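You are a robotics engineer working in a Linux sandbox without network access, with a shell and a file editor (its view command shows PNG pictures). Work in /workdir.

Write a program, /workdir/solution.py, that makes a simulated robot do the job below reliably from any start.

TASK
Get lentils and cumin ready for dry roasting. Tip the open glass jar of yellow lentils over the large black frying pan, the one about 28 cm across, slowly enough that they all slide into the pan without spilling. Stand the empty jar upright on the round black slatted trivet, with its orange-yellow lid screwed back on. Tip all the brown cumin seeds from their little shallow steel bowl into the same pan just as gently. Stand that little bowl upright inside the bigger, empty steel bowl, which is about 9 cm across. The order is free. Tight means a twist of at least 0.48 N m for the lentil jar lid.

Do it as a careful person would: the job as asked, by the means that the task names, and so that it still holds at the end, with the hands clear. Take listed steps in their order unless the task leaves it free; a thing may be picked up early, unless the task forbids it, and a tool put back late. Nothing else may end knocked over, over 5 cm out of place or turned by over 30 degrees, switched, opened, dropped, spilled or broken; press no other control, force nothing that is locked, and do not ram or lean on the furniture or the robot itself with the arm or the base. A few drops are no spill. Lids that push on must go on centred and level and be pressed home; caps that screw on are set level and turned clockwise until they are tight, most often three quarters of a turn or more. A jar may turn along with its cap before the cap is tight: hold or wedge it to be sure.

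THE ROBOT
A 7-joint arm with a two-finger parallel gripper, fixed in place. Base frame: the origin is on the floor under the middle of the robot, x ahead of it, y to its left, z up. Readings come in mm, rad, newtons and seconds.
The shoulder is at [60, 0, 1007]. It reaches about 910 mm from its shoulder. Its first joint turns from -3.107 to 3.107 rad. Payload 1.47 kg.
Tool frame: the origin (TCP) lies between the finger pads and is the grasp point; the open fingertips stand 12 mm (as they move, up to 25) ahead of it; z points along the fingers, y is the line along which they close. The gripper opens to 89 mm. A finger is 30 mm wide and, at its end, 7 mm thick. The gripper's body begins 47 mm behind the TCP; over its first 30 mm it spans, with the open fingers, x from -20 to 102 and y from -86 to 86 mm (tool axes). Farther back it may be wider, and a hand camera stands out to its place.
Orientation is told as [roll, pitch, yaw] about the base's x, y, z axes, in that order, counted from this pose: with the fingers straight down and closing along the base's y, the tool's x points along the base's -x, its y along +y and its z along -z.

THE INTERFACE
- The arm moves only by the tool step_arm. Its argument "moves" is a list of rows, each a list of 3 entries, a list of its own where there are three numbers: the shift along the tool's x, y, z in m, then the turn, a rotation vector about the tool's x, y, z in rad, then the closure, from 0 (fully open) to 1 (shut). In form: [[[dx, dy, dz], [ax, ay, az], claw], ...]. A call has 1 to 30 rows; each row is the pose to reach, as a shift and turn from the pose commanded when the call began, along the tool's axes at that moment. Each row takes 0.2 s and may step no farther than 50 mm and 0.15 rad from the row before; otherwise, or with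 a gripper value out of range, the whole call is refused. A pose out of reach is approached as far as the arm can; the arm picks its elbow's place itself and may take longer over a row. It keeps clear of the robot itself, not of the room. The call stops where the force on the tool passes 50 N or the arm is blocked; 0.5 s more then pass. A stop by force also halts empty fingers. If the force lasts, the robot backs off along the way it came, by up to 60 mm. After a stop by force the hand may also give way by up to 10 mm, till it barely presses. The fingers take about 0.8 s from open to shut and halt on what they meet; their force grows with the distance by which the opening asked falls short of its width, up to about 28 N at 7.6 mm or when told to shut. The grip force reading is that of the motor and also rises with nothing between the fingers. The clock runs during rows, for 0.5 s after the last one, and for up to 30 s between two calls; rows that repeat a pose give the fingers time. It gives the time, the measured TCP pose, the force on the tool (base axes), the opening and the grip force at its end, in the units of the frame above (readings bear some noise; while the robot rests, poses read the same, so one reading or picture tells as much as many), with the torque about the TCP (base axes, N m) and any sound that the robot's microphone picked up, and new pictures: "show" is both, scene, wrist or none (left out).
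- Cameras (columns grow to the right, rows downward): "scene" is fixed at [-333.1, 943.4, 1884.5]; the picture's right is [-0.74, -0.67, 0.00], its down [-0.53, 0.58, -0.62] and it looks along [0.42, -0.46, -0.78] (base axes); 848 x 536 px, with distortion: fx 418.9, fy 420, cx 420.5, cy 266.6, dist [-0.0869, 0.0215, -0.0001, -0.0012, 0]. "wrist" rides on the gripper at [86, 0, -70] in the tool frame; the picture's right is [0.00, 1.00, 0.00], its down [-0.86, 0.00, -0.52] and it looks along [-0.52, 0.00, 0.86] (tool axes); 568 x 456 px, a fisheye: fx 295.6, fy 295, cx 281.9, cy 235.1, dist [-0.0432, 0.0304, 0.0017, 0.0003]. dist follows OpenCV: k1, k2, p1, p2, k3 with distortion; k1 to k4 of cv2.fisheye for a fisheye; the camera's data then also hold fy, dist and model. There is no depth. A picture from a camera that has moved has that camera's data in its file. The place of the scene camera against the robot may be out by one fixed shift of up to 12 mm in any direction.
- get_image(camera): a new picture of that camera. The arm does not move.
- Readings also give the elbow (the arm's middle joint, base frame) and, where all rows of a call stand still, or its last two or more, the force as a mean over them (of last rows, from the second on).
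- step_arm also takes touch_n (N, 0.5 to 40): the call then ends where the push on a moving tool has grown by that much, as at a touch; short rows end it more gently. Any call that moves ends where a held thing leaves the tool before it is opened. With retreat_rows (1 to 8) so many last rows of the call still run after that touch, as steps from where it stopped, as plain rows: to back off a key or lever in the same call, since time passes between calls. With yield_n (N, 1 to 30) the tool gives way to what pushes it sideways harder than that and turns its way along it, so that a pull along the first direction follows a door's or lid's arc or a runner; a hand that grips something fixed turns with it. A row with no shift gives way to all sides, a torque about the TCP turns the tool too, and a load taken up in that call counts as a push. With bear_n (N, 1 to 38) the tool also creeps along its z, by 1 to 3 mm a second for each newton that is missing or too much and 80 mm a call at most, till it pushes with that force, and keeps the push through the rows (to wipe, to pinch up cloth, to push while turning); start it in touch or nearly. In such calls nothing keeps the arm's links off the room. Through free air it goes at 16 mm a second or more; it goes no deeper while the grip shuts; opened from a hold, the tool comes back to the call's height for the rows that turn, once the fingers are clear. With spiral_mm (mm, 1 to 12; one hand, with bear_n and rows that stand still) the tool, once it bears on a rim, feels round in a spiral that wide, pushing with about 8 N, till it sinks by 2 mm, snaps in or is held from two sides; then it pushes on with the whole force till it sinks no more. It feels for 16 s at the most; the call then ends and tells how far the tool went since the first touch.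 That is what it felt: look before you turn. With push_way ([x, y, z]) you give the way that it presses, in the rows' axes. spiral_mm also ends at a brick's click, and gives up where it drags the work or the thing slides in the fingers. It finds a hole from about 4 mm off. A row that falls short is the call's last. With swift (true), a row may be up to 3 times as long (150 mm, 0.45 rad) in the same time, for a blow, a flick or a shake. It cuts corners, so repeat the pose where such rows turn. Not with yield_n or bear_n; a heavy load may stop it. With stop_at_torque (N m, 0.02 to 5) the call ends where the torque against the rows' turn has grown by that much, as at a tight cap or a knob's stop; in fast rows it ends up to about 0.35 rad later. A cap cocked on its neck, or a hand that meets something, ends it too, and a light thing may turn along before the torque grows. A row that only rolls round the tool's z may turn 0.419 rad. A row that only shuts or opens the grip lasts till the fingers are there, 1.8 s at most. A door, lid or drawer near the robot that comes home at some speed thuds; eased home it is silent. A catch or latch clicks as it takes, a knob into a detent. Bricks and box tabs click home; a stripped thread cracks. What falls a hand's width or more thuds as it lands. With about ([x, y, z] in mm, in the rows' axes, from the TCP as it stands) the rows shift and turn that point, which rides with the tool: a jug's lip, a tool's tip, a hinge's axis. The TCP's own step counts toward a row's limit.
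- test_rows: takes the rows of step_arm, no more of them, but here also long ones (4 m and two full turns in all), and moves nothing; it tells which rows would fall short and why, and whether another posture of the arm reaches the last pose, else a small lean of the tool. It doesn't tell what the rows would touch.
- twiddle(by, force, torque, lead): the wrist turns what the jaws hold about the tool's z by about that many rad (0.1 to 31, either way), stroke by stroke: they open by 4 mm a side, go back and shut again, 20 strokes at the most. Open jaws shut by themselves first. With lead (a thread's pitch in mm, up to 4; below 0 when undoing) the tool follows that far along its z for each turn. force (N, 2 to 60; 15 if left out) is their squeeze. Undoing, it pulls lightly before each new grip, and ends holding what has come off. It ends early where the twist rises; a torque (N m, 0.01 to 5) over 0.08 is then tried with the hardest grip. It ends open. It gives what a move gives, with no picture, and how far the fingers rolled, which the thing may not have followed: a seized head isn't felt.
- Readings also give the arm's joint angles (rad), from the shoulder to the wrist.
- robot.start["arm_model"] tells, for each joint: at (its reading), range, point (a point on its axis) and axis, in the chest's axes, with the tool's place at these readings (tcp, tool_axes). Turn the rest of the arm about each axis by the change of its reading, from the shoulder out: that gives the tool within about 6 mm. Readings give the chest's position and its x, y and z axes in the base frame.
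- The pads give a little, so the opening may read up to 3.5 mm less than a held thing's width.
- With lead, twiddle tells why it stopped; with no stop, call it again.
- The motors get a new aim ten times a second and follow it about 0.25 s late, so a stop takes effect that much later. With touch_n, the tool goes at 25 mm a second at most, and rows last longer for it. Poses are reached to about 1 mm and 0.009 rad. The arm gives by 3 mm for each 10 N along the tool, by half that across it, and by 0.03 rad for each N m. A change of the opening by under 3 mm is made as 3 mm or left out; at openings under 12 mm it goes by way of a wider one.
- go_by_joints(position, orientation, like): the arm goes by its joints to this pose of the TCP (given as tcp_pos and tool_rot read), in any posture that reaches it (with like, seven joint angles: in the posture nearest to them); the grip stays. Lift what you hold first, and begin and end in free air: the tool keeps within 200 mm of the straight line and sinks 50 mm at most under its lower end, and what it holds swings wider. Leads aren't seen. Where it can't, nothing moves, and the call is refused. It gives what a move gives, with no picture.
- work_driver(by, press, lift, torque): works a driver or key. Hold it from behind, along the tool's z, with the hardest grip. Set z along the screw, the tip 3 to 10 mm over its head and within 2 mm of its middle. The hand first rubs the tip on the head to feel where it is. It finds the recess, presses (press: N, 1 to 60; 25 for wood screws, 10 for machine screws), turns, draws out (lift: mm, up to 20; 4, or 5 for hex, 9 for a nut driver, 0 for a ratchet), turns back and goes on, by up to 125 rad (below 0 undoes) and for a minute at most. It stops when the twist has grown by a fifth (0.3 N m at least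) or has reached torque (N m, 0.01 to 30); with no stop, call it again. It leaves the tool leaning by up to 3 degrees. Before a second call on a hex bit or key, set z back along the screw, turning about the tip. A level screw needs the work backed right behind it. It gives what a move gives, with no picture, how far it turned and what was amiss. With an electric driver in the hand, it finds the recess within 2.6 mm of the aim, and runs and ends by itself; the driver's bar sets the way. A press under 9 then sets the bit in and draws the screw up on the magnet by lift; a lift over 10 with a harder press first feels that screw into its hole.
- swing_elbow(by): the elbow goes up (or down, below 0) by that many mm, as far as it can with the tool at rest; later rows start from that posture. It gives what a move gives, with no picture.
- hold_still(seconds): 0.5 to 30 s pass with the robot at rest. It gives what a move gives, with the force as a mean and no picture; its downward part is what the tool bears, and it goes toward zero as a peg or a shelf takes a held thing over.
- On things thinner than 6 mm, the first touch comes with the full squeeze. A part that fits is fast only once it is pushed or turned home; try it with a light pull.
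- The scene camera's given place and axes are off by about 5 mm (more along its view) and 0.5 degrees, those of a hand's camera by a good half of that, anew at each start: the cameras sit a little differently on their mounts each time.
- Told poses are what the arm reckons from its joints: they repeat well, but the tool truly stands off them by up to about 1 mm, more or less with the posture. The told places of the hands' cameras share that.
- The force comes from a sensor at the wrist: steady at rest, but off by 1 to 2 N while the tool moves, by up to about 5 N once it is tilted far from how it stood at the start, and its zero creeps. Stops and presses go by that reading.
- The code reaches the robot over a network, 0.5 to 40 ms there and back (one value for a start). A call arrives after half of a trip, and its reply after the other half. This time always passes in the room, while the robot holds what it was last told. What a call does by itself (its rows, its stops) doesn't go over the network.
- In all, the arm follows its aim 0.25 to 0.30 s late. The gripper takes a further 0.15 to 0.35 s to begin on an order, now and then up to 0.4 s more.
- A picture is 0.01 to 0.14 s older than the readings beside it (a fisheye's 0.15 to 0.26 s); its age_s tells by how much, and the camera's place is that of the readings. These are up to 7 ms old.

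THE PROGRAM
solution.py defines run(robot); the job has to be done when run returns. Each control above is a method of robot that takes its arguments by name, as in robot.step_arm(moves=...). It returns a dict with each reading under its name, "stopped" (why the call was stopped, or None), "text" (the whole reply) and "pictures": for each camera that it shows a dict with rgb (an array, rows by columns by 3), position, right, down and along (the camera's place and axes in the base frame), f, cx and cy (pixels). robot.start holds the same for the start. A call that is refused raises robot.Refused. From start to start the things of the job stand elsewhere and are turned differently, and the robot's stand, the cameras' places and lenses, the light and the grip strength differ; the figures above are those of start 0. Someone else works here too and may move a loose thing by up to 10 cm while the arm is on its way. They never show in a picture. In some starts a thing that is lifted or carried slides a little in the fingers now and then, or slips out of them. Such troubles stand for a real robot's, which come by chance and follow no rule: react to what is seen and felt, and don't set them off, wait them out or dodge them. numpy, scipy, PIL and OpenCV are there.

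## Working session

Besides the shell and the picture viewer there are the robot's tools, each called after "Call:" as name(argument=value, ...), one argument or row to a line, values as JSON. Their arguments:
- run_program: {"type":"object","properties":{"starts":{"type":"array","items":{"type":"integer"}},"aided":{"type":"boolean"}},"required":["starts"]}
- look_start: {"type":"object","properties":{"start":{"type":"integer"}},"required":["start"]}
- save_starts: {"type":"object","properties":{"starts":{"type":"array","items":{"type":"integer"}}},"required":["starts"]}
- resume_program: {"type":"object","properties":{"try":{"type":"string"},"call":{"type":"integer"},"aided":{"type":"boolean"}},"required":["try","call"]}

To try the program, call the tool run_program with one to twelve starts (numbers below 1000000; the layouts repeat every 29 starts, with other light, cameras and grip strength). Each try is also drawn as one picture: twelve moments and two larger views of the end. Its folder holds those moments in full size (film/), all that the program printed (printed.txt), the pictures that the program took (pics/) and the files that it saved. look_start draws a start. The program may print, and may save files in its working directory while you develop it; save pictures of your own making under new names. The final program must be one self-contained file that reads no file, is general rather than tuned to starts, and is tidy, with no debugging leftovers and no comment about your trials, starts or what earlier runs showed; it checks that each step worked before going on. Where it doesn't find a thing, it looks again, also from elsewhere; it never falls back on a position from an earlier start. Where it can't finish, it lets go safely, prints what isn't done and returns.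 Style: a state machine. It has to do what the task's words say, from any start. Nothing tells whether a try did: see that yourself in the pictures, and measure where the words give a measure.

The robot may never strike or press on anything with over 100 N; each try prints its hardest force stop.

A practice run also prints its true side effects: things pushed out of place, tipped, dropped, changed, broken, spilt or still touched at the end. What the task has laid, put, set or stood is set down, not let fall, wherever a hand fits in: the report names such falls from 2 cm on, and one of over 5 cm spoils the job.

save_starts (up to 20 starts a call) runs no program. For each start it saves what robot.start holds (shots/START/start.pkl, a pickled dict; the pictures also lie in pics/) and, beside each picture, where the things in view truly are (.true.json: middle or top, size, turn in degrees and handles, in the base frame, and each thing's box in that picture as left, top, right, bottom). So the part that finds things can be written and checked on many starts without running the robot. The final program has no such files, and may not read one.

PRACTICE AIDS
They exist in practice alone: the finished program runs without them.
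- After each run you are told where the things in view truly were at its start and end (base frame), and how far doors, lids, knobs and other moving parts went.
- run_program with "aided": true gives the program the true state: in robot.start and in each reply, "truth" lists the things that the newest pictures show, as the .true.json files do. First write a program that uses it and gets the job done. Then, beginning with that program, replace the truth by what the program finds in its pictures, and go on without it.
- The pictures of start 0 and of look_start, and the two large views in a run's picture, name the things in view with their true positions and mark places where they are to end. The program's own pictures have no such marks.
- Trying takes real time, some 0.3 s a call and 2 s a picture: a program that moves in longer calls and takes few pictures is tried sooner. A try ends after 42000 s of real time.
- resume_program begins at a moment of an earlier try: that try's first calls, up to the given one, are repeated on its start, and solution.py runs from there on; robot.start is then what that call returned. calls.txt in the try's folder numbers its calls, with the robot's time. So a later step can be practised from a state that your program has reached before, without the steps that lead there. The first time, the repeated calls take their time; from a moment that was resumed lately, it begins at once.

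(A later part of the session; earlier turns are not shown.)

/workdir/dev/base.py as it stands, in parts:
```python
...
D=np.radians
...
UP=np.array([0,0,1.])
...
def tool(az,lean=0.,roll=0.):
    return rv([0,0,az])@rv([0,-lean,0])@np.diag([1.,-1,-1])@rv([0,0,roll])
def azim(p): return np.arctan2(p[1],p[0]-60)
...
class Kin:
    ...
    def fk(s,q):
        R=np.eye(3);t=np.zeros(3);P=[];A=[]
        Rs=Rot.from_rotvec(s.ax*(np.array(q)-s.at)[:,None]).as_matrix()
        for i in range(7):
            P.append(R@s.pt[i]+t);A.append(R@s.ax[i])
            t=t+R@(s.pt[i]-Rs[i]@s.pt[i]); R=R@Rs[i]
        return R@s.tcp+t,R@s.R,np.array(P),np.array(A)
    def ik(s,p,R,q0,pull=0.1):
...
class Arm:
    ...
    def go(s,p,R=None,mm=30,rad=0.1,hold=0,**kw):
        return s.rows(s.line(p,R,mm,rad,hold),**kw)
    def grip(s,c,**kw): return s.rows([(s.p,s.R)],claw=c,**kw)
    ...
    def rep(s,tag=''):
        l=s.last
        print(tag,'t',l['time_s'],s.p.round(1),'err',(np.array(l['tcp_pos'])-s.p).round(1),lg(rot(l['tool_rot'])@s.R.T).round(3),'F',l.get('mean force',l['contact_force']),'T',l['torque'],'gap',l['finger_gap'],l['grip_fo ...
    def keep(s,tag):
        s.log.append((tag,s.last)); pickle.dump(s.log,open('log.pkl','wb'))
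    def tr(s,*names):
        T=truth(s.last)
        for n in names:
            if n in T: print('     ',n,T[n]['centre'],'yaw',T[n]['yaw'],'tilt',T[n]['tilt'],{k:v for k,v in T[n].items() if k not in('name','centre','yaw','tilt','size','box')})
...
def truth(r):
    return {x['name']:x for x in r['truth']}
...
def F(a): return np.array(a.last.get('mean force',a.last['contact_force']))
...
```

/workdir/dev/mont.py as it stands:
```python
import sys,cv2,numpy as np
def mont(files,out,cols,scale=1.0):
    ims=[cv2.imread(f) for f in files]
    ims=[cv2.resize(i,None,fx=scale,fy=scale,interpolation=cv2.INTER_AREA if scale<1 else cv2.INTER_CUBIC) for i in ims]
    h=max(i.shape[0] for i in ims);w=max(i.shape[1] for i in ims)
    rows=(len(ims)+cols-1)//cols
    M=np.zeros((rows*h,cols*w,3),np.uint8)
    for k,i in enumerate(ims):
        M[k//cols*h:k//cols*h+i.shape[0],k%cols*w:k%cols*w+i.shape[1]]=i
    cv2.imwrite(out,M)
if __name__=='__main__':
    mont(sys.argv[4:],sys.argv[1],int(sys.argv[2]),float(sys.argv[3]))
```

View /workdir/view/m.png

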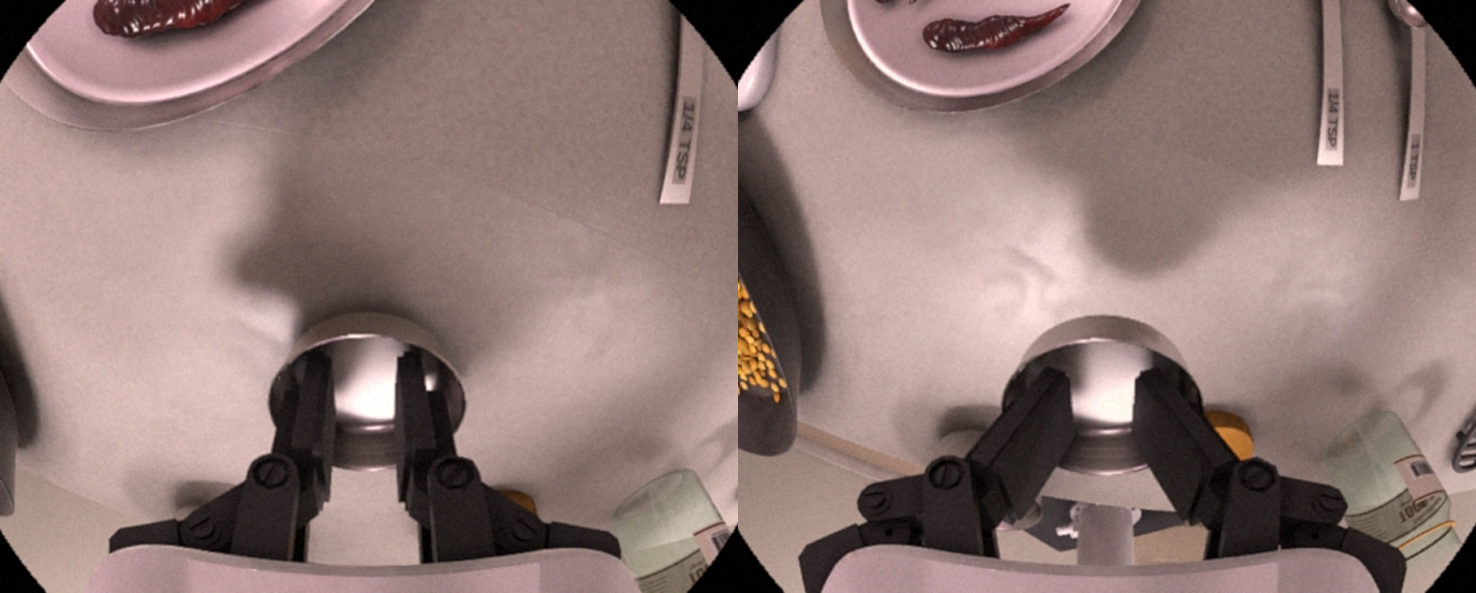

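```bash
cd /workdir; cat > dev/e13.py <<'EOF'
def run(robot):
    a=Arm(robot); a.claw=1-50/89
    s=np.array([191,390,915.]); az=azim(s); R=tool(az)
    p0=a.p.copy()
    a.go(p0+[0,0,40],mm=45); a.go(p0,mm=45); a.go(p0+[0,0,40],mm=45); a.go(p0,mm=45);a.tr('cumin bowl')
    a.go([s[0],s[1],a.p[2]],R,hold=2,show='wrist'); a.rep('above'); a.tr('cumin bowl','steel serving bowl'); a.keep('x')
    a.go(s+UP*50,mm=8,hold=3,show='wrist'); a.rep('in'); a.tr('cumin bowl','steel serving bowl'); a.keep('x')
    a.go(s+UP*20,mm=2,touch_n=2.0,show='wrist'); a.rep('touch'); a.tr('cumin bowl','steel serving bowl'); a.keep('x')
    a.go(a.p+UP*2);a.tr('cumin bowl')
    a.grip(1-25/89); a.rep('rel'); a.tr('cumin bowl','steel serving bowl')
    a.go(a.p+UP*80,mm=10,hold=2,show='wrist'); a.rep('lift'); a.tr('cumin bowl','steel serving bowl'); a.keep('lift')
EOF
cat dev/base.py dev/e13.py > solution.py
```

```text
(no output)
```

Call:
resume_program(
  try="runs/016_start0",
  call=53,
  aided=true,
)

```text
start 0: the program ran to its end; ended at 148 s after 10 calls; force stops 0; side effects: cumin bowl was dropped, not set down; picture: runs/017_start0/film.png
truly, at the start (base frame, mm): lentil jar middle [518.0, 304.0, 976.0], turned 55.0 degrees; frying pan middle [8.0, 699.0, 958.0], turned 135.0 degrees; trivet middle [660.0, 101.0, 924.0], turned 138.0 degrees; cumin bowl middle [337.0, 468.0, 926.0], turned -135.0 degrees; steel serving bowl middle [191.0, 390.0, 935.0], turned 42.0 degrees; lentil jar lid middle [332.0, 332.0, 922.0], turned -45.0 degrees
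truly, at the end (base frame, mm): lentil jar middle [449.0, 240.0, 976.0], turned 52.0 degrees; frying pan middle [8.0, 699.0, 958.0], turned 135.0 degrees; trivet middle [660.0, 101.0, 924.0], turned 138.0 degrees; cumin bowl middle [332.0, 470.0, 926.0], turned -135.0 degrees; steel serving bowl middle [192.0, 392.0, 935.0], turned 41.0 degrees; lentil jar lid middle [332.0, 332.0, 922.0], turned -45.0 degrees; dried chilli middle [359.0, 597.0, 922.0], turned -31.0 degrees; chilli plate middle [371.0, 633.0, 923.0], turned -45.0 degrees; dried chilli middle [349.0, 663.0, 922.0], turned 35.0 degrees; dried chilli middle [402.0, 627.0, 922.0], turned 73.0 degrees; dried chilli middle [370.0, 646.0, 923.0], turned -149.0 degrees; quarter teaspoon middle [482.0, 523.0, 916.0], turned -113.0 degrees; measuring teaspoon middle [524.0, 494.0, 917.0], turned -107.0 degrees; hing pot middle [509.0, 686.0, 943.0], turned -37.0 degrees
truly, parts that move: top right drawer unit pan drawer slides from 0 (shut) to 475 (open) mm: 0 at the start, 0 to 0 on the way, 0 at the end
   >> ['heard: thud']
      cumin bowl [332.0, 470.0, 926.0] yaw -135.0 tilt 0 {'foot_top_z': [915.0, 937.0]}
above t 139.9 [ 191.   390.  1007.3] err [ 0.8  0.4 -0.5] [-0.004  0.001 -0.001] F [-0.34, -0.59, -0.02] T [0.06, -0.03, 0.01] gap 49.9 0.2 q [0.87, -0.23, 0.34, 2.15, 0.08, 1.21, -0.07]
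      cumin bowl [332.0, 470.0, 926.0] yaw -135.0 tilt 0 {'foot_top_z': [915.0, 937.0]}
      steel serving bowl [191.0, 390.0, 935.0] yaw 42.0 tilt 0 {'foot_top_z': [915.0, 955.0]}
in t 142.3 [191. 390. 965.] err [ 0.5 -0.1  0.5] [-0.004  0.001 -0.001] F [-0.81, -0.26, 1.3] T [0.07, 0.0, 0.0] gap 49.7 0.0 q [0.87, -0.2, 0.35, 2.24, 0.08, 1.09, -0.07]
      cumin bowl [332.0, 470.0, 926.0] yaw -135.0 tilt 0 {'foot_top_z': [915.0, 937.0]}
      steel serving bowl [192.0, 390.0, 935.0] yaw 41.0 tilt 0 {'foot_top_z': [915.0, 955.0]}
   >> ["stopped in row 3: the force on the tool changed by as much as was asked; the commanded pose now lies on the row's line, as far along as the tool got"]
   resync stopped in row 3: the force on the tool changed by as much as was asked; the commanded pose now lies on the row's line, as far along as the tool got [ 0.8 -0.4 29.2]
touch t 143.3 [191.8 389.6 964.2] err [0. 0. 0.] [0. 0. 0.] F [-0.2, -0.3, -0.6] T [0.04, -0.03, 0.0] gap 49.1 0.0 q [0.87, -0.2, 0.35, 2.25, 0.08, 1.09, -0.07]
      cumin bowl [332.0, 470.0, 926.0] yaw -135.0 tilt 0 {'foot_top_z': [915.0, 937.0]}
      steel serving bowl [192.0, 390.0, 936.0] yaw 41.0 tilt 0 {'foot_top_z': [916.0, 956.0]}
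      cumin bowl [332.0, 470.0, 926.0] yaw -135.0 tilt 0 {'foot_top_z': [915.0, 937.0]}
rel t 145.2 [191.8 389.6 966.2] err [-0.2  0.2  1.5] [ 0.002 -0.001  0.   ] F [-0.04, -0.42, 0.04] T [0.06, -0.02, 0.0] gap 25.2 0.1 q [0.87, -0.2, 0.35, 2.24, 0.08, 1.09, -0.07]
      cumin bowl [332.0, 470.0, 926.0] yaw -135.0 tilt 0 {'foot_top_z': [915.0, 937.0]}
      steel serving bowl [192.0, 392.0, 935.0] yaw 41.0 tilt 0 {'foot_top_z': [915.0, 955.0]}
lift t 147.8 [ 191.8  389.6 1046.2] err [-0.6  0.3  0.9] [ 0.002 -0.001  0.   ] F [-0.11, -0.39, -0.01] T [0.03, 0.0, 0.01] gap 25.2 0.1 q [0.86, -0.24, 0.34, 2.05, 0.08, 1.32, -0.08]
      cumin bowl [332.0, 470.0, 926.0] yaw -135.0 tilt 0 {'foot_top_z': [915.0, 937.0]}
      steel serving bowl [192.0, 392.0, 935.0] yaw 41.0 tilt 0 {'foot_top_z': [915.0, 955.0]}
```

```bash
cd /workdir; cat > dev/e14.py <<'EOF'
def run(robot):
    a=Arm(robot); a.claw=1-26/89
    c=np.array(truth(a.last)['cumin bowl']['centre']); c[2]=915; az=azim(c); R=tool(az)
    y=R[:,1]
    g=c+y*28+UP*(22-9+24.7)
    a.go(g+UP*30,R,hold=1); a.go(g,mm=6,hold=2,show='wrist'); a.rep('at'); a.tr('cumin bowl'); a.keep('x')
    a.grip(1.); a.rep('pinch'); a.tr('cumin bowl')
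    a.go(g+UP*60,mm=10,hold=2,show='wrist'); a.rep('lift'); a.tr('cumin bowl'); a.keep('x')
    off=np.array(truth(a.last)['cumin bowl']['centre'])-a.p; print('off',off, a.R.T@off)
    s=np.array([191,390,915.]); az=azim(s); R=tool(az); y=R[:,1]
    t=s+y*(28-7)
    a.go([t[0],t[1],a.p[2]],R,hold=2,show='wrist'); a.rep('above'); a.tr('cumin bowl','steel serving bowl'); a.keep('x')
    a.go(t+UP*66,mm=8,hold=3,show='wrist'); a.rep('in'); a.tr('cumin bowl','steel serving bowl'); a.keep('x')
    for z in (60,55,50,46,43,41,39):
        a.go(t+UP*z,mm=2,hold=2); a.rep('z%d'%z); a.tr('cumin bowl','steel serving bowl')
        if F(a)[2]>3: break
    a.grip(1-12/89,show='wrist'); a.rep('rel'); a.tr('cumin bowl','steel serving bowl'); a.keep('x')
    a.go(a.p+UP*80,mm=6,hold=2,show='wrist'); a.rep('lift'); a.tr('cumin bowl','steel serving bowl'); a.keep('lift')
EOF
cat dev/base.py dev/e14.py > solution.py
```

```text
(no output)
```

Call:
resume_program(
  try="runs/015_start0",
  call=43,
  aided=true,
)

```text
start 0: the program ran to its end; ended at 141 s after 12 calls; force stops 0; side effects: none; picture: runs/018_start0/film.png
truly, at the start (base frame, mm): lentil jar middle [518.0, 304.0, 976.0], turned 55.0 degrees; frying pan middle [8.0, 699.0, 958.0], turned 135.0 degrees; trivet middle [660.0, 101.0, 924.0], turned 138.0 degrees; cumin bowl middle [337.0, 468.0, 926.0], turned -135.0 degrees; steel serving bowl middle [191.0, 390.0, 935.0], turned 42.0 degrees; lentil jar lid middle [332.0, 332.0, 922.0], turned -45.0 degrees
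truly, at the end (base frame, mm): lentil jar middle [449.0, 240.0, 976.0], turned 52.0 degrees; frying pan middle [8.0, 699.0, 958.0], turned 135.0 degrees; trivet middle [660.0, 101.0, 924.0], turned 138.0 degrees; cumin bowl middle [188.0, 392.0, 930.0], turned -123.0 degrees; steel serving bowl middle [193.0, 390.0, 935.0], turned 42.0 degrees; lentil jar lid middle [332.0, 332.0, 922.0], turned -45.0 degrees; dried chilli middle [359.0, 597.0, 922.0], turned -31.0 degrees; chilli plate middle [371.0, 633.0, 923.0], turned -45.0 degrees; dried chilli middle [402.0, 627.0, 922.0], turned 73.0 degrees; dried chilli middle [349.0, 663.0, 922.0], turned 35.0 degrees; quarter teaspoon middle [482.0, 523.0, 916.0], turned -113.0 degrees; dried chilli middle [370.0, 646.0, 923.0], turned -149.0 degrees; measuring teaspoon middle [524.0, 494.0, 917.0], turned -107.0 degrees; hing pot middle [509.0, 686.0, 943.0], turned -37.0 degrees; top right drawer unit pan drawer middle [552.0, 298.0, 778.0], slid to 0.0 (shut 0.0, open 475.0)
truly, parts that move: top right drawer unit pan drawer slides from 0 (shut) to 475 (open) mm: 0 at the start, 0 to 0 on the way, 0 at the end
] err [-0.1  0.7 -1.3] [ 0.007 -0.002  0.001] F [-0.51, -0.46, -0.5] T [0.05, -0.11, 0.01] gap 7.3 28.0 q [0.85, -0.22, 0.32, 2.22, 0.08, 1.12, -0.12]
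      cumin bowl [188.0, 392.0, 948.0] yaw -123.0 tilt 10 {'foot_top_z': [931.0, 966.0]}
      steel serving bowl [191.0, 390.0, 935.0] yaw 42.0 tilt 0 {'foot_top_z': [915.0, 955.0]}
z60 t 131.3 [210.9 383.3 975. ] err [ 0.1  0.4 -0.6] [ 0.007 -0.002  0.001] F [-0.43, -0.41, -0.11] T [0.05, -0.08, 0.01] gap 7.3 28.0 q [0.85, -0.21, 0.32, 2.23, 0.08, 1.1, -0.11]
      cumin bowl [188.0, 392.0, 943.0] yaw -123.0 tilt 10 {'foot_top_z': [925.0, 960.0]}
      steel serving bowl [191.0, 390.0, 935.0] yaw 42.0 tilt 0 {'foot_top_z': [915.0, 955.0]}
z55 t 132.8 [210.9 383.3 970. ] err [ 0.2  0.4 -0.9] [ 0.007 -0.002  0.001] F [-0.44, -0.4, -0.06] T [0.04, -0.07, 0.02] gap 7.3 27.7 q [0.85, -0.2, 0.33, 2.24, 0.08, 1.09, -0.11]
      cumin bowl [188.0, 392.0, 938.0] yaw -123.0 tilt 10 {'foot_top_z': [920.0, 955.0]}
      steel serving bowl [191.0, 390.0, 935.0] yaw 42.0 tilt 0 {'foot_top_z': [915.0, 955.0]}
z50 t 134.4 [210.9 383.3 965. ] err [-0.   0.7 -0.3] [ 0.007 -0.     0.001] F [-0.22, -0.49, 1.49] T [0.02, 0.04, 0.01] gap 7.3 27.9 q [0.85, -0.2, 0.33, 2.25, 0.08, 1.07, -0.11]
      cumin bowl [188.0, 392.0, 933.0] yaw -123.0 tilt 10 {'foot_top_z': [916.0, 951.0]}
      steel serving bowl [191.0, 390.0, 935.0] yaw 42.0 tilt 0 {'foot_top_z': [915.0, 955.0]}
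z46 t 135.7 [210.9 383.3 961. ] err [-0.1  0.9  3.2] [0.01  0.002 0.002] F [-1.18, -1.8, 6.64] T [0.04, 0.12, 0.03] gap 7.5 27.9 q [0.85, -0.2, 0.33, 2.25, 0.08, 1.07, -0.12]
      cumin bowl [188.0, 392.0, 933.0] yaw -123.0 tilt 9 {'foot_top_z': [916.0, 950.0]}
      steel serving bowl [191.0, 390.0, 935.0] yaw 42.0 tilt 0 {'foot_top_z': [915.0, 955.0]}
rel t 137.7 [210.9 383.3 961. ] err [-0.2  0.6  3.1] [0.009 0.004 0.001] F [-0.5, -0.28, 0.07] T [0.03, -0.04, 0.0] gap 11.7 0.0 q [0.85, -0.2, 0.32, 2.26, 0.08, 1.07, -0.12]
      cumin bowl [188.0, 392.0, 930.0] yaw -123.0 tilt 0 {'foot_top_z': [919.0, 941.0]}
      steel serving bowl [193.0, 390.0, 935.0] yaw 42.0 tilt 0 {'foot_top_z': [915.0, 955.0]}
lift t 141.4 [ 210.9  383.3 1041. ] err [-0.2 -0.2 -0.9] [0.009 0.004 0.001] F [-0.29, -0.31, 0.03] T [0.05, -0.04, 0.0] gap 11.7 0.0 q [0.84, -0.25, 0.31, 2.08, 0.09, 1.29, -0.13]
      cumin bowl [188.0, 392.0, 930.0] yaw -123.0 tilt 0 {'foot_top_z': [919.0, 941.0]}
      steel serving bowl [193.0, 390.0, 935.0] yaw 42.0 tilt 0 {'foot_top_z': [915.0, 955.0]}
```

```bash
cd /workdir; cat runs/018_start0/printed.txt | cut -c1-220; python3 dev/mont.py view/m.png 3 0.9 $(ls runs/018_start0/pics/*wrist.png | tail -6)
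```

```text
at t 121.5 [360.1 454.8 952.7] err [-0.1  0.1 -0.1] [ 0.005  0.001 -0.   ] F [-0.6, -0.4, -0.01] T [0.06, -0.09, 0.01] gap 26.0 0.1 q [0.79, 0.26, 0.22, 1.76, -0.06, 1.12, -0.01]
      cumin bowl [336.0, 469.0, 926.0] yaw -135.0 tilt 0 {'foot_top_z': [915.0, 937.0]}
pinch t 122.6 [360.1 454.8 952.7] err [-0.8  0.5  1.6] [ 0.006  0.005 -0.   ] F [-0.84, -0.61, 1.31] T [0.12, 0.09, 0.04] gap 8.3 27.7 q [0.79, 0.26, 0.22, 1.75, -0.05, 1.13, -0.01]
      cumin bowl [338.0, 468.0, 926.0] yaw -136.0 tilt 2 {'foot_top_z': [914.0, 938.0]}
lift t 125.6 [ 360.1  454.8 1012.7] err [-0.   0.3 -0.7] [ 0.005  0.002 -0.   ] F [-0.24, -0.4, -0.26] T [0.08, -0.02, 0.01] gap 7.5 27.7 q [0.79, 0.23, 0.23, 1.63, -0.05, 1.28, -0.02]
      cumin bowl [339.0, 467.0, 980.0] yaw -135.0 tilt 10 {'foot_top_z': [963.0, 998.0]}
off [-21.1315122   12.20106048 -32.7       ] [ -0.20213725 -24.40011937  32.7       ]
above t 127.7 [ 210.9  383.3 1012.7] err [-0.1  0.5 -1.2] [0.002 0.006 0.001] F [-0.56, -0.42, -0.32] T [0.05, -0.01, 0.02] gap 7.5 28.1 q [0.85, -0.23, 0.31, 2.14, 0.08, 1.22, -0.12]
      cumin bowl [188.0, 392.0, 980.0] yaw -123.0 tilt 10 {'foot_top_z': [963.0, 997.0]}
      steel serving bowl [191.0, 390.0, 935.0] yaw 42.0 tilt 0 {'foot_top_z': [915.0, 955.0]}
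in t 129.7 [210.9 383.3 981. ] err [-0.1  0.7 -1.3] [ 0.007 -0.002  0.001] F [-0.51, -0.46, -0.5] T [0.05, -0.11, 0.01] gap 7.3 28.0 q [0.85, -0.22, 0.32, 2.22, 0.08, 1.12, -0.12]
      cumin bowl [188.0, 392.0, 948.0] yaw -123.0 tilt 10 {'foot_top_z': [931.0, 966.0]}
      steel serving bowl [191.0, 390.0, 935.0] yaw 42.0 tilt 0 {'foot_top_z': [915.0, 955.0]}
z60 t 131.3 [210.9 383.3 975. ] err [ 0.1  0.4 -0.6] [ 0.007 -0.002  0.001] F [-0.43, -0.41, -0.11] T [0.05, -0.08, 0.01] gap 7.3 28.0 q [0.85, -0.21, 0.32, 2.23, 0.08, 1.1, -0.11]
      cumin bowl [188.0, 392.0, 943.0] yaw -123.0 tilt 10 {'foot_top_z': [925.0, 960.0]}
      steel serving bowl [191.0, 390.0, 935.0] yaw 42.0 tilt 0 {'foot_top_z': [915.0, 955.0]}
z55 t 132.8 [210.9 383.3 970. ] err [ 0.2  0.4 -0.9] [ 0.007 -0.002  0.001] F [-0.44, -0.4, -0.06] T [0.04, -0.07, 0.02] gap 7.3 27.7 q [0.85, -0.2, 0.33, 2.24, 0.08, 1.09, -0.11]
      cumin bowl [188.0, 392.0, 938.0] yaw -123.0 tilt 10 {'foot_top_z': [920.0, 955.0]}
      steel serving bowl [191.0, 390.0, 935.0] yaw 42.0 tilt 0 {'foot_top_z': [915.0, 955.0]}
z50 t 134.4 [210.9 383.3 965. ] err [-0.   0.7 -0.3] [ 0.007 -0.     0.001] F [-0.22, -0.49, 1.49] T [0.02, 0.04, 0.01] gap 7.3 27.9 q [0.85, -0.2, 0.33, 2.25, 0.08, 1.07, -0.11]
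      cumin bowl [188.0, 392.0, 933.0] yaw -123.0 tilt 10 {'foot_top_z': [916.0, 951.0]}
      steel serving bowl [191.0, 390.0, 935.0] yaw 42.0 tilt 0 {'foot_top_z': [915.0, 955.0]}
z46 t 135.7 [210.9 383.3 961. ] err [-0.1  0.9  3.2] [0.01  0.002 0.002] F [-1.18, -1.8, 6.64] T [0.04, 0.12, 0.03] gap 7.5 27.9 q [0.85, -0.2, 0.33, 2.25, 0.08, 1.07, -0.12]
      cumin bowl [188.0, 392.0, 933.0] yaw -123.0 tilt 9 {'foot_top_z': [916.0, 950.0]}
      steel serving bowl [191.0, 390.0, 935.0] yaw 42.0 tilt 0 {'foot_top_z': [915.0, 955.0]}
rel t 137.7 [210.9 383.3 961. ] err [-0.2  0.6  3.1] [0.009 0.004 0.001] F [-0.5, -0.28, 0.07] T [0.03, -0.04, 0.0] gap 11.7 0.0 q [0.85, -0.2, 0.32, 2.26, 0.08, 1.07, -0.12]
      cumin bowl [188.0, 392.0, 930.0] yaw -123.0 tilt 0 {'foot_top_z': [919.0, 941.0]}
      steel serving bowl [193.0, 390.0, 935.0] yaw 42.0 tilt 0 {'foot_top_z': [915.0, 955.0]}
lift t 141.4 [ 210.9  383.3 1041. ] err [-0.2 -0.2 -0.9] [0.009 0.004 0.001] F [-0.29, -0.31, 0.03] T [0.05, -0.04, 0.0] gap 11.7 0.0 q [0.84, -0.25, 0.31, 2.08, 0.09, 1.29, -0.13]
      cumin bowl [188.0, 392.0, 930.0] yaw -123.0 tilt 0 {'foot_top_z': [919.0, 941.0]}
      steel serving bowl [193.0, 390.0, 935.0] yaw 42.0 tilt 0 {'foot_top_z': [915.0, 955.0]}
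```

View /workdir/view/m.png

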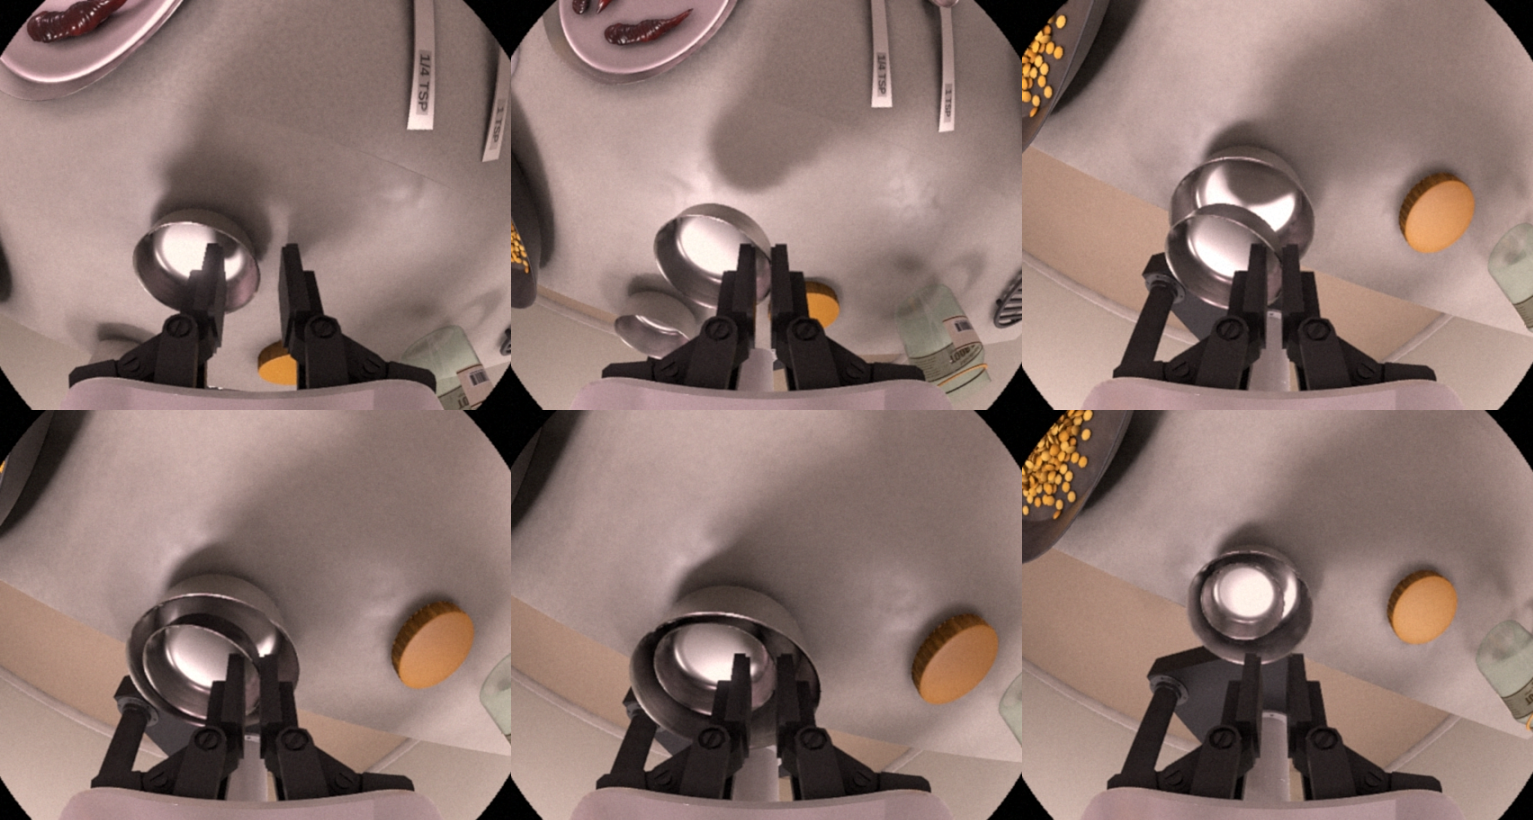

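```bash
cd /workdir; cat > dev/reach.py <<'EOF'
import sys; sys.path.insert(0,'dev')
from base import *
for s in range(0,40,4):
    d=pickle.load(open(f'shots/{s}/start.pkl','rb')); print(s,d['chest position'],d['tcp_pos'],np.round(d['chest axes'][0],3))
d=pickle.load(open('shots/0/start.pkl','rb'))
k=Kin(d); print(k.rng)
for lean,z in ((72,990),(55,945),(40,945)):
  for r in (260,320,380,440,500,560):
    out=[]
    for off in (0,20,40,60,80):
        p=np.array([60+r,0,z]); R=tool(D(off),D(lean))
        q,e=k.ik(p,R,[-D(off)*.7,0,0,2.5,0,1.0,0])
        t,Rt,P,A=k.fk(q)
        W=p-247*R[:,2]-76*R[:,0]
        out.append('%s W%3d q1 %5.2f q4 %4.2f q5 %5.2f q6 %5.2f q7 %5.2f'%('ok' if e<0.003 else 'NO',np.linalg.norm(W-[60,0,1007]),q[0],q[3],q[4],q[5],q[6]))
    print(lean,r,' | '.join(out[:4]))
EOF
python3 dev/reach.py; ls runs/004_start0/pics runs/004_start0/film
```

```text
0 [0.0, 0.1, 1007.0] [308.6, 84.7, 1300.9] [1. 0. 0.]
4 [-0.1, 0.1, 1007.1] [318.7, 31.0, 1216.1] [1. 0. 0.]
8 [-0.0, -0.0, 1007.0] [-0.6, 391.5, 1216.0] [1. 0. 0.]
12 [-0.2, -0.0, 1007.0] [386.7, 62.1, 1215.9] [1. 0. 0.]
16 [0.0, -0.0, 1007.1] [373.5, 57.0, 1280.6] [1. 0. 0.]
20 [-0.2, 0.0, 1007.0] [311.9, 72.9, 1291.6] [1. 0. 0.]
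24 [0.1, -0.0, 1006.9] [229.2, 317.3, 1271.7] [1. 0. 0.]
28 [0.0, -0.1, 1007.0] [347.7, 261.9, 1215.1] [1. 0. 0.]
32 [0.0, -0.1, 1007.2] [141.2, 287.7, 1263.4] [1. 0. 0.]
36 [0.0, 0.0, 1007.0] [320.2, -14.6, 1290.0] [ 1. -0.  0.]
[[-3.05433  3.05433]
 [-2.02458  2.05949]
 [-3.05433  3.05433]
 [-0.05236  3.15905]
 [-3.05433  3.05433]
 [-1.65806  3.10669]
 [-3.05433  3.05433]]
72 260 NO W 13 q1  0.02 q4 3.16 q5 -0.00 q6  1.05 q7  0.01 | NO W 90 q1 -1.16 q4 3.16 q5  2.04 q6  1.95 q7 -1.12 | ok W177 q1 -0.93 q4 3.15 q5  1.11 q6  1.48 q7 -2.03 | ok W259 q1 -0.90 q4 2.86 q5  1.01 q6  1.66 q7 -2.36
72 320 NO W 62 q1  0.00 q4 3.16 q5  0.00 q6  0.57 q7  0.00 | NO W118 q1 -0.24 q4 3.16 q5  1.28 q6  0.88 q7 -1.02 | ok W206 q1 -0.50 q4 3.03 q5  1.34 q6  1.11 q7 -2.12 | ok W294 q1 -0.72 q4 2.75 q5  1.16 q6  1.51 q7 -2.35
72 380 NO W122 q1 -0.00 q4 3.16 q5 -0.00 q6 -0.97 q7  0.00 | ok W163 q1  0.96 q4 3.13 q5  0.70 q6 -0.57 q7 -1.51 | ok W246 q1 -0.31 q4 2.85 q5  1.54 q6  1.00 q7 -2.25 | ok W336 q1 -0.59 q4 2.60 q5  1.27 q6  1.41 q7 -2.35
72 440 ok W182 q1 -0.00 q4 3.00 q5 -0.00 q6 -0.99 q7  0.00 | ok W216 q1  1.30 q4 2.92 q5  0.65 q6 -0.72 q7 -1.61 | ok W293 q1 -0.31 q4 2.67 q5  1.67 q6  0.99 q7 -2.31 | ok W383 q1 -0.50 q4 2.44 q5  1.35 q6  1.35 q7 -2.33
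72 500 ok W241 q1 -0.00 q4 2.79 q5 -0.00 q6 -0.95 q7  0.00 | ok W272 q1  1.59 q4 2.67 q5  0.79 q6 -0.87 q7 -1.94 | ok W344 q1 -0.29 q4 2.48 q5  1.74 q6  0.96 q7 -2.32 | ok W433 q1 -0.43 q4 2.25 q5  1.39 q6  1.30 q7 -2.30
72 560 ok W301 q1 -0.00 q4 2.59 q5 -0.00 q6 -0.89 q7  0.00 | ok W329 q1  1.96 q4 2.37 q5  0.85 q6 -1.18 q7 -2.50 | ok W398 q1 -0.25 q4 2.28 q5  1.76 q6  0.92 q7 -2.30 | ok W485 q1 -0.38 q4 2.05 q5  1.42 q6  1.26 q7 -2.24
55 260 NO W 22 q1  0.00 q4 3.16 q5  0.00 q6  1.12 q7 -0.00 | NO W 90 q1 -0.68 q4 3.16 q5  1.02 q6  1.42 q7 -1.02 | NO W174 q1 -0.68 q4 3.16 q5  0.95 q6  1.19 q7 -1.81 | ok W253 q1 -0.72 q4 2.91 q5  0.90 q6  1.37 q7 -2.21
55 320 NO W 76 q1  0.00 q4 3.16 q5  0.00 q6  0.76 q7 -0.00 | NO W123 q1  0.01 q4 3.16 q5  1.24 q6  0.29 q7 -1.44 | ok W206 q1 -0.34 q4 3.01 q5  1.16 q6  0.84 q7 -1.91 | ok W290 q1 -0.55 q4 2.78 q5  1.03 q6  1.22 q7 -2.21
55 380 ok W135 q1 -0.00 q4 3.15 q5 -0.00 q6 -0.46 q7  0.00 | ok W171 q1  0.73 q4 3.06 q5  0.77 q6 -0.25 q7 -1.26 | ok W249 q1 -0.24 q4 2.82 q5  1.36 q6  0.75 q7 -2.04 | ok W334 q1 -0.45 q4 2.62 q5  1.12 q6  1.13 q7 -2.21
55 440 ok W194 q1 -0.00 q4 2.95 q5 -0.00 q6 -0.53 q7  0.00 | ok W225 q1  1.10 q4 2.87 q5  0.66 q6 -0.36 q7 -1.24 | ok W297 q1 -0.21 q4 2.63 q5  1.46 q6  0.72 q7 -2.10 | ok W382 q1 -0.38 q4 2.44 q5  1.18 q6  1.07 q7 -2.19
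55 500 ok W254 q1 -0.00 q4 2.75 q5 -0.00 q6 -0.52 q7  0.00 | ok W282 q1  1.48 q4 2.61 q5  0.95 q6 -0.45 q7 -1.59 | ok W349 q1 -0.19 q4 2.43 q5  1.49 q6  0.70 q7 -2.09 | ok W433 q1 -0.33 q4 2.25 q5  1.20 q6  1.04 q7 -2.15
55 560 ok W314 q1 -0.00 q4 2.54 q5 -0.00 q6 -0.48 q7  0.00 | ok W339 q1  0.01 q4 2.27 q5  1.92 q6  0.31 q7 -2.15 | ok W404 q1 -0.17 q4 2.23 q5  1.48 q6  0.68 q7 -2.05 | ok W486 q1 -0.29 q4 2.04 q5  1.19 q6  1.03 q7 -2.09
40 260 NO W 89 q1 -0.00 q4 3.16 q5  0.00 q6  1.01 q7 -0.00 | NO W121 q1 -0.34 q4 3.16 q5  0.60 q6  0.97 q7 -0.88 | ok W185 q1 -0.41 q4 3.09 q5  0.67 q6  1.03 q7 -1.44 | ok W253 q1 -0.52 q4 2.90 q5  0.71 q6  1.21 q7 -1.90
40 320 NO W129 q1 -0.00 q4 3.16 q5  0.00 q6  0.33 q7 -0.00 | ok W158 q1 -0.04 q4 3.10 q5  0.54 q6  0.45 q7 -0.86 | ok W221 q1 -0.23 q4 2.94 q5  0.80 q6  0.76 q7 -1.51 | ok W293 q1 -0.39 q4 2.76 q5  0.81 q6  1.05 q7 -1.91
40 380 ok W180 q1 -0.00 q4 3.00 q5  0.00 q6  0.09 q7 -0.00 | ok W206 q1  0.07 q4 2.91 q5  0.76 q6  0.26 q7 -1.04 | ok W267 q1 -0.16 q4 2.77 q5  0.94 q6  0.65 q7 -1.59 | ok W339 q1 -0.31 q4 2.60 q5  0.87 q6  0.96 q7 -1.91
40 440 ok W236 q1 -0.00 q4 2.81 q5  0.00 q6 -0.01 q7 -0.00 | ok W259 q1  0.07 q4 2.69 q5  0.98 q6  0.23 q7 -1.22 | ok W317 q1 -0.13 q4 2.58 q5  1.01 q6  0.60 q7 -1.63 | ok W389 q1 -0.27 q4 2.41 q5  0.90 q6  0.92 q7 -1.90
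40 500 ok W293 q1 -0.00 q4 2.62 q5  0.00 q6 -0.02 q7 -0.00 | ok W315 q1  0.04 q4 2.49 q5  1.04 q6  0.24 q7 -1.27 | ok W370 q1 -0.12 q4 2.38 q5  1.02 q6  0.59 q7 -1.63 | ok W441 q1 -0.23 q4 2.22 q5  0.90 q6  0.90 q7 -1.86
40 560 ok W351 q1 -0.00 q4 2.41 q5  0.00 q6 -0.00 q7 -0.00 | ok W372 q1  0.02 q4 2.28 q5  0.99 q6  0.25 q7 -1.23 | ok W425 q1 -0.11 q4 2.17 q5  0.99 q6  0.59 q7 -1.58 | ok W495 q1 -0.21 q4 2.00 q5  0.88 q6  0.91 q7 -1.80
runs/004_start0/film:
00_0s.png
01_7s.png
02_9s.png
03_17s.png
04_22s.png
05_25s.png
06_29s.png
07_32s.png
08_35s.png
09_42s.png
10_45s.png
11_45s.png

runs/004_start0/pics:
000_scene.json
000_scene.png
000_wrist.json
000_wrist.png
004_scene.json
004_scene.png
004_wrist.json
004_wrist.png
005_wrist.json
005_wrist.png
006_wrist.json
006_wrist.png
009_scene.json
009_scene.png
009_wrist.json
009_wrist.png
010_scene.json
010_scene.png
010_wrist.json
010_wrist.png
011_scene.json
011_scene.png
011_wrist.json
011_wrist.png
012_scene.json
012_scene.png
012_wrist.json
012_wrist.png
013_scene.json
013_scene.png
013_wrist.json
013_wrist.png
014_scene.json
014_scene.png
014_wrist.json
014_wrist.png
015_scene.json
015_scene.png
015_wrist.json
015_wrist.png
016_scene.json
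016_scene.png
016_wrist.json
016_wrist.png
017_scene.json
017_scene.png
017_wrist.json
017_wrist.png
```

```bash
cd /workdir; cat > dev/arm.py <<'EOF'
import numpy as np, cv2, pickle, json
from dataclasses import dataclass, replace
from scipy.spatial.transform import Rotation
np.set_printoptions(suppress=True,linewidth=200)
rad = np.radians
UP = np.array([0., 0., 1.])
TOOL_ZERO = np.diag([-1., 1., -1.])
SHOULDER = np.array([60., 0., 1007.])
COUNTER = 915.
OPEN = 89.

def turn(v): return Rotation.from_rotvec(v).as_matrix()
def turn_vector(m): return Rotation.from_matrix(m).as_rotvec()
def heading(az): return np.array([np.cos(az), np.sin(az), 0.])
def bearing(p): return np.arctan2(p[1] - SHOULDER[1], p[0] - SHOULDER[0])
def reach(p): return np.hypot(p[0] - SHOULDER[0], p[1] - SHOULDER[1])
def polar(az, r, z): return np.array([SHOULDER[0], SHOULDER[1], z]) + r * heading(az)
def at(xy, height): return np.array([xy[0], xy[1], COUNTER + height])

@dataclass(frozen=True)
class Pose:
    p: np.ndarray
    az: float
    lean: float = 0.
    roll: float = 0.
    @property
    def axes(self):
        return turn([0, 0, self.az]) @ turn([0, -self.lean, 0]) @ np.diag([1., -1., -1.]) @ turn([0, 0, self.roll])
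    def shifted(self, by): return replace(self, p=self.p + by)

def between(a, b, mm=30., angle=0.1, arc=False):
    n = max(np.linalg.norm(b.p - a.p) * (1.3 if arc else 1) / mm, (abs(b.az - a.az) + abs(b.lean - a.lean) + abs(b.roll - a.roll)) / angle, 1)
    poses = []
    for t in np.linspace(0, 1, int(np.ceil(n)) + 1)[1:]:
        mix = lambda u, v: u + t * (v - u)
        p = polar(mix(bearing(a.p), bearing(b.p)), mix(reach(a.p), reach(b.p)), mix(a.p[2], b.p[2])) if arc else mix(a.p, b.p)
        poses.append(Pose(p, mix(a.az, b.az), mix(a.lean, b.lean), mix(a.roll, b.roll)))
    return poses

class Arm:
    def __init__(self, robot):
        self.robot, self.reply, self.claw, self.pose = robot, robot.start, 0., None
    @property
    def position(self): return np.array(self.reply['tcp_pos'], float)
    @property
    def axes(self): return Rotation.from_euler('xyz', self.reply['tool_rot']).as_matrix() @ TOOL_ZERO
    @property
    def gap(self): return self.reply['finger_gap']
    @property
    def force(self): return np.array(self.reply.get('mean force', self.reply['contact_force']))
    def unfold(self, pose):
        rpy = Rotation.from_matrix(pose.axes @ TOOL_ZERO.T).as_euler('xyz')
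        self.reply = self.robot.go_by_joints(position=pose.p.tolist(), orientation=rpy.tolist(), like=[float(pose.az), 0, 0, 1.4, 0, 1.7, 0])
        self.pose = pose
    def follow(self, poses, **options):
        for first in range(0, len(poses), 30):
            part, p, axes = poses[first:first + 30], self.position, self.axes
            moves = [[(axes.T @ (q.p - p) / 1000).tolist(), turn_vector(axes.T @ q.axes).tolist(), self.claw] for q in part]
            self.reply = self.robot.step_arm(moves=moves, **options)
            self.pose = part[-1]
            ex=[l for l in self.reply['text'].split('\n') if l.split(':')[0] not in STD]
            if ex: print('   >>',[e[:200] for e in ex])
            miss = lambda q: np.linalg.norm(q.p - self.position) + 200 * np.linalg.norm(turn_vector(self.axes.T @ q.axes))
            if self.reply['stopped'] or miss(self.pose) > 15:
                print('   short',miss(self.pose))
                self.pose = replace(min(part, key=miss), p=self.position)
                return False
        return True
    def go(self, pose, mm=30., angle=0.1, arc=False, hold=0, **options):
        return self.follow(between(self.pose, pose, mm, angle, arc) + [pose] * hold, **options)
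    def set_gap(self, gap):
        self.claw = float(np.clip(1 - gap / OPEN, 0, 1))
        self.reply = self.robot.step_arm(moves=[[[0, 0, 0], [0, 0, 0], self.claw]])
    def rep(s,tag=''):
        l=s.reply
        print(tag,'t',l['time_s'],s.pose.p.round(1),'err',(s.position-s.pose.p).round(1),turn_vector(s.axes@s.pose.axes.T).round(3),'F',s.force,'gap',l['finger_gap'],'q',np.round(l['joint angles'],2).tolist(),'elbow',np.round(l['elbow']))
STD={'time_s','tcp_pos','tool_rot','contact_force','mean force','torque','finger_gap','grip_force','joint angles','elbow','chest position','chest axes','truth',"joints allow a turn about the tool's z of"}
TRUTH={}
def truth(r):
    for x in r.get('truth',[]): TRUTH[x['name']]=x
    return TRUTH
EOF
cat > dev/e15.py <<'EOF'
def run(robot):
    TRUTH.clear()
    a=Arm(robot); T=truth(a.reply)
    c=np.array(T['lentil jar']['centre']); az=bearing(c); print('r',reach(c))
    a.unfold(Pose(polar(az,430,1220),az)); a.rep('home')
    lean=rad(72)
    a.go(Pose(polar(az,520,1170),az,lean)); a.rep('flat')
    for off in (45,-45):
        g=Pose(at(c,76),az+rad(off),lean); pre=g.shifted(-75*heading(g.az))
        a.go(pre.shifted(UP*130),arc=True); a.rep('above')
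        a.go(pre,hold=2,touch_n=8,show='both'); a.rep('pre'); truth(a.reply); print(T['lentil jar']['centre'])
        a.go(pre.shifted(UP*130)); a.rep('above')
        pn=T['frying pan']; pc=np.array(pn['centre'])-88*heading(rad(pn['yaw']))
        a.go(Pose(at(pc,200),bearing(pc),lean),arc=True); a.rep('pan')
        a.go(Pose(polar(az,520,1170),az,lean),arc=True); a.rep('flat')
EOF
cat dev/arm.py dev/e15.py > solution.py
```

```text
(no output)
```

Call:
run_program(
  starts=[19],
  aided=true,
)

```text
start 19: the program ran to its end; ended at 51 s after 12 calls; force stops 0; side effects: none; picture: runs/019_start19/film.png
truly, at the start (base frame, mm): lentil jar middle [398.0, -69.0, 976.0], turned -175.0 degrees; frying pan middle [450.0, 538.0, 958.0], turned 90.0 degrees; trivet middle [458.0, -403.0, 924.0], turned -103.0 degrees; cumin bowl middle [552.0, 86.0, 926.0], turned 53.0 degrees; steel serving bowl middle [432.0, 240.0, 935.0], turned 99.0 degrees; lentil jar lid middle [420.0, 50.0, 922.0], turned -90.0 degrees
truly, at the end (base frame, mm): lentil jar middle [398.0, -69.0, 976.0], turned -175.0 degrees; frying pan middle [450.0, 538.0, 958.0], turned 90.0 degrees; trivet middle [458.0, -403.0, 924.0], turned -103.0 degrees; cumin bowl middle [552.0, 86.0, 926.0], turned 53.0 degrees; steel serving bowl middle [432.0, 240.0, 935.0], turned 99.0 degrees; garam masala cup middle [668.0, -151.0, 937.0], turned -90.0 degrees; ground coriander cup middle [711.0, -104.0, 937.0], turned -90.0 degrees; salt cup middle [686.0, -212.0, 937.0], turned -90.0 degrees; spare spice cup middle [730.0, -165.0, 937.0], turned -90.0 degrees; round spice box middle [730.0, -165.0, 943.0], turned -90.0 degrees; measuring teaspoon middle [670.0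, 28.0, 917.0], turned -152.0 degrees; peppercorns cup middle [773.0, -118.0, 937.0], turned -90.0 degrees; turmeric cup middle [749.0, -226.0, 937.0], turned -90.0 degrees; lentil jar lid middle [420.0, 50.0, 922.0], turned -90.0 degrees; quarter teaspoon middle [660.0, 79.0, 916.0], turned -158.0 degrees; chilli powder cup middle [792.0, -179.0, 937.0], turned -90.0 degrees
truly, parts that move: top right drawer unit pan drawer slides from 0 (shut) to 475 (open) mm: 0 at the start, 0 to 0 on the way, 0 at the end; front right knob turns from 0 (shut) to 180 (open) degrees: 0 at the start, 0 to 0 on the way, 0 at the end; back right knob turns from 0 (shut) to 180 (open) degrees: 0 at the start, 0 to 0 on the way, 0 at the end; front right coil turns from 0 (shut) to 100 (open) degrees: -0 at the start, -0 to -0 on the way, -0 at the end; back left knob turns from 0 (shut) to 180 (open) degrees: 0 at the start, 0 to 0 on the way, 0 at the end
r 344.97101327502867
home t 3.5 [ 481.3  -86.  1220. ] err [ 0.3 -0.6 -0.2] [0.001 0.004 0.001] F [ 0.2 -0.1 -0.1] gap 88.8 q [-0.01, -0.02, -0.19, 1.33, -0.0, 1.84, 0.0] elbow [ 104.  -10. 1301.]
flat t 6.7 [ 569.5 -104.  1170. ] err [0.3 0.2 1. ] [ 0.    -0.006 -0.003] F [1.7 2.1 0. ] gap 88.8 q [-0.29, -0.4, 0.02, 2.55, -0.24, -0.27, 0.23] elbow [  -3.   20. 1297.]
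above t 10.2 [ 335.4 -110.4 1121. ] err [-0.5 -0.7  0.1] [-0.004  0.002  0.004] F [ 1.7  1.7 -1.8] gap 88.8 q [0.35, -1.8, -0.99, 2.75, -0.39, 0.94, -0.68] elbow [-199. -142.  968.]
pre t 16.3 [ 335.4 -110.4  991. ] err [0.6 0.2 0.1] [ 0.001  0.003 -0.003] F [ 1.74  1.62 -1.87] gap 88.8 q [0.04, -1.7, -1.46, 2.95, -0.48, 0.86, -1.06] elbow [-229.  -64.  976.]
[398.0, -69.0, 976.0]
above t 17.8 [ 335.4 -110.4 1121. ] err [-0.4 -0.2  0.2] [ 0.001 -0.001  0.004] F [ 1.7  1.5 -1.9] gap 88.8 q [0.29, -1.72, -0.98, 2.76, -0.26, 0.91, -0.78] elbow [-209. -126.  992.]
pan t 23.4 [ 450.  450. 1115.] err [2.  0.5 0.2] [ 0.004 -0.001 -0.001] F [ 1.5  1.2 -2. ] gap 88.8 q [1.7, -0.06, -0.8, 2.39, 0.13, -0.46, -0.14] elbow [  95.   23. 1302.]
flat t 28.9 [ 569.5 -104.  1170. ] err [-1.3 -1.   0.9] [ 0.     0.001 -0.003] F [ 2.   2.4 -0.8] gap 88.8 q [0.6, -0.42, -0.44, 2.38, 1.24, -0.45, -1.26] elbow [  10.  -61. 1294.]
above t 31.6 [ 356.6   -6.4 1121. ] err [0.6 0.  0.7] [-0.005 -0.007  0.004] F [1.5 1.9 1.3] gap 88.8 q [0.72, -0.19, 0.12, 2.44, 1.98, -1.55, -0.85] elbow [  53.    2. 1305.]
pre t 38.6 [356.6  -6.4 991. ] err [-1.5  0.7 -0.5] [0.    0.003 0.002] F [1.41 1.79 1.38] gap 88.8 q [0.74, 0.12, 0.17, 2.65, 1.97, -1.4, -0.35] elbow [ 119.   66. 1291.]
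[398.0, -69.0, 976.0]
above t 40.3 [ 356.6   -6.4 1121. ] err [ 0.5 -1.2  0.4] [0.003 0.004 0.001] F [1.3 1.9 1.3] gap 88.8 q [0.69, -0.19, 0.14, 2.43, 1.99, -1.54, -0.87] elbow [  51.    2. 1305.]
pan t 45.2 [ 450.  450. 1115.] err [ 1.9  0.2 -0.6] [-0.003 -0.001 -0.003] F [ 1.4  1.1 -2.2] gap 88.8 q [0.98, -0.04, -0.12, 2.39, 0.03, -0.46, -0.03] elbow [  87.   29. 1302.]
flat t 50.7 [ 569.5 -104.  1170. ] err [-1.1  0.  -1.2] [ 0.004 -0.002  0.002] F [ 2.1  2.2 -0.4] gap 88.8 q [0.01, -0.4, -0.06, 2.53, 0.56, -0.29, -0.52] elbow [  -5.   -4. 1297.]
```

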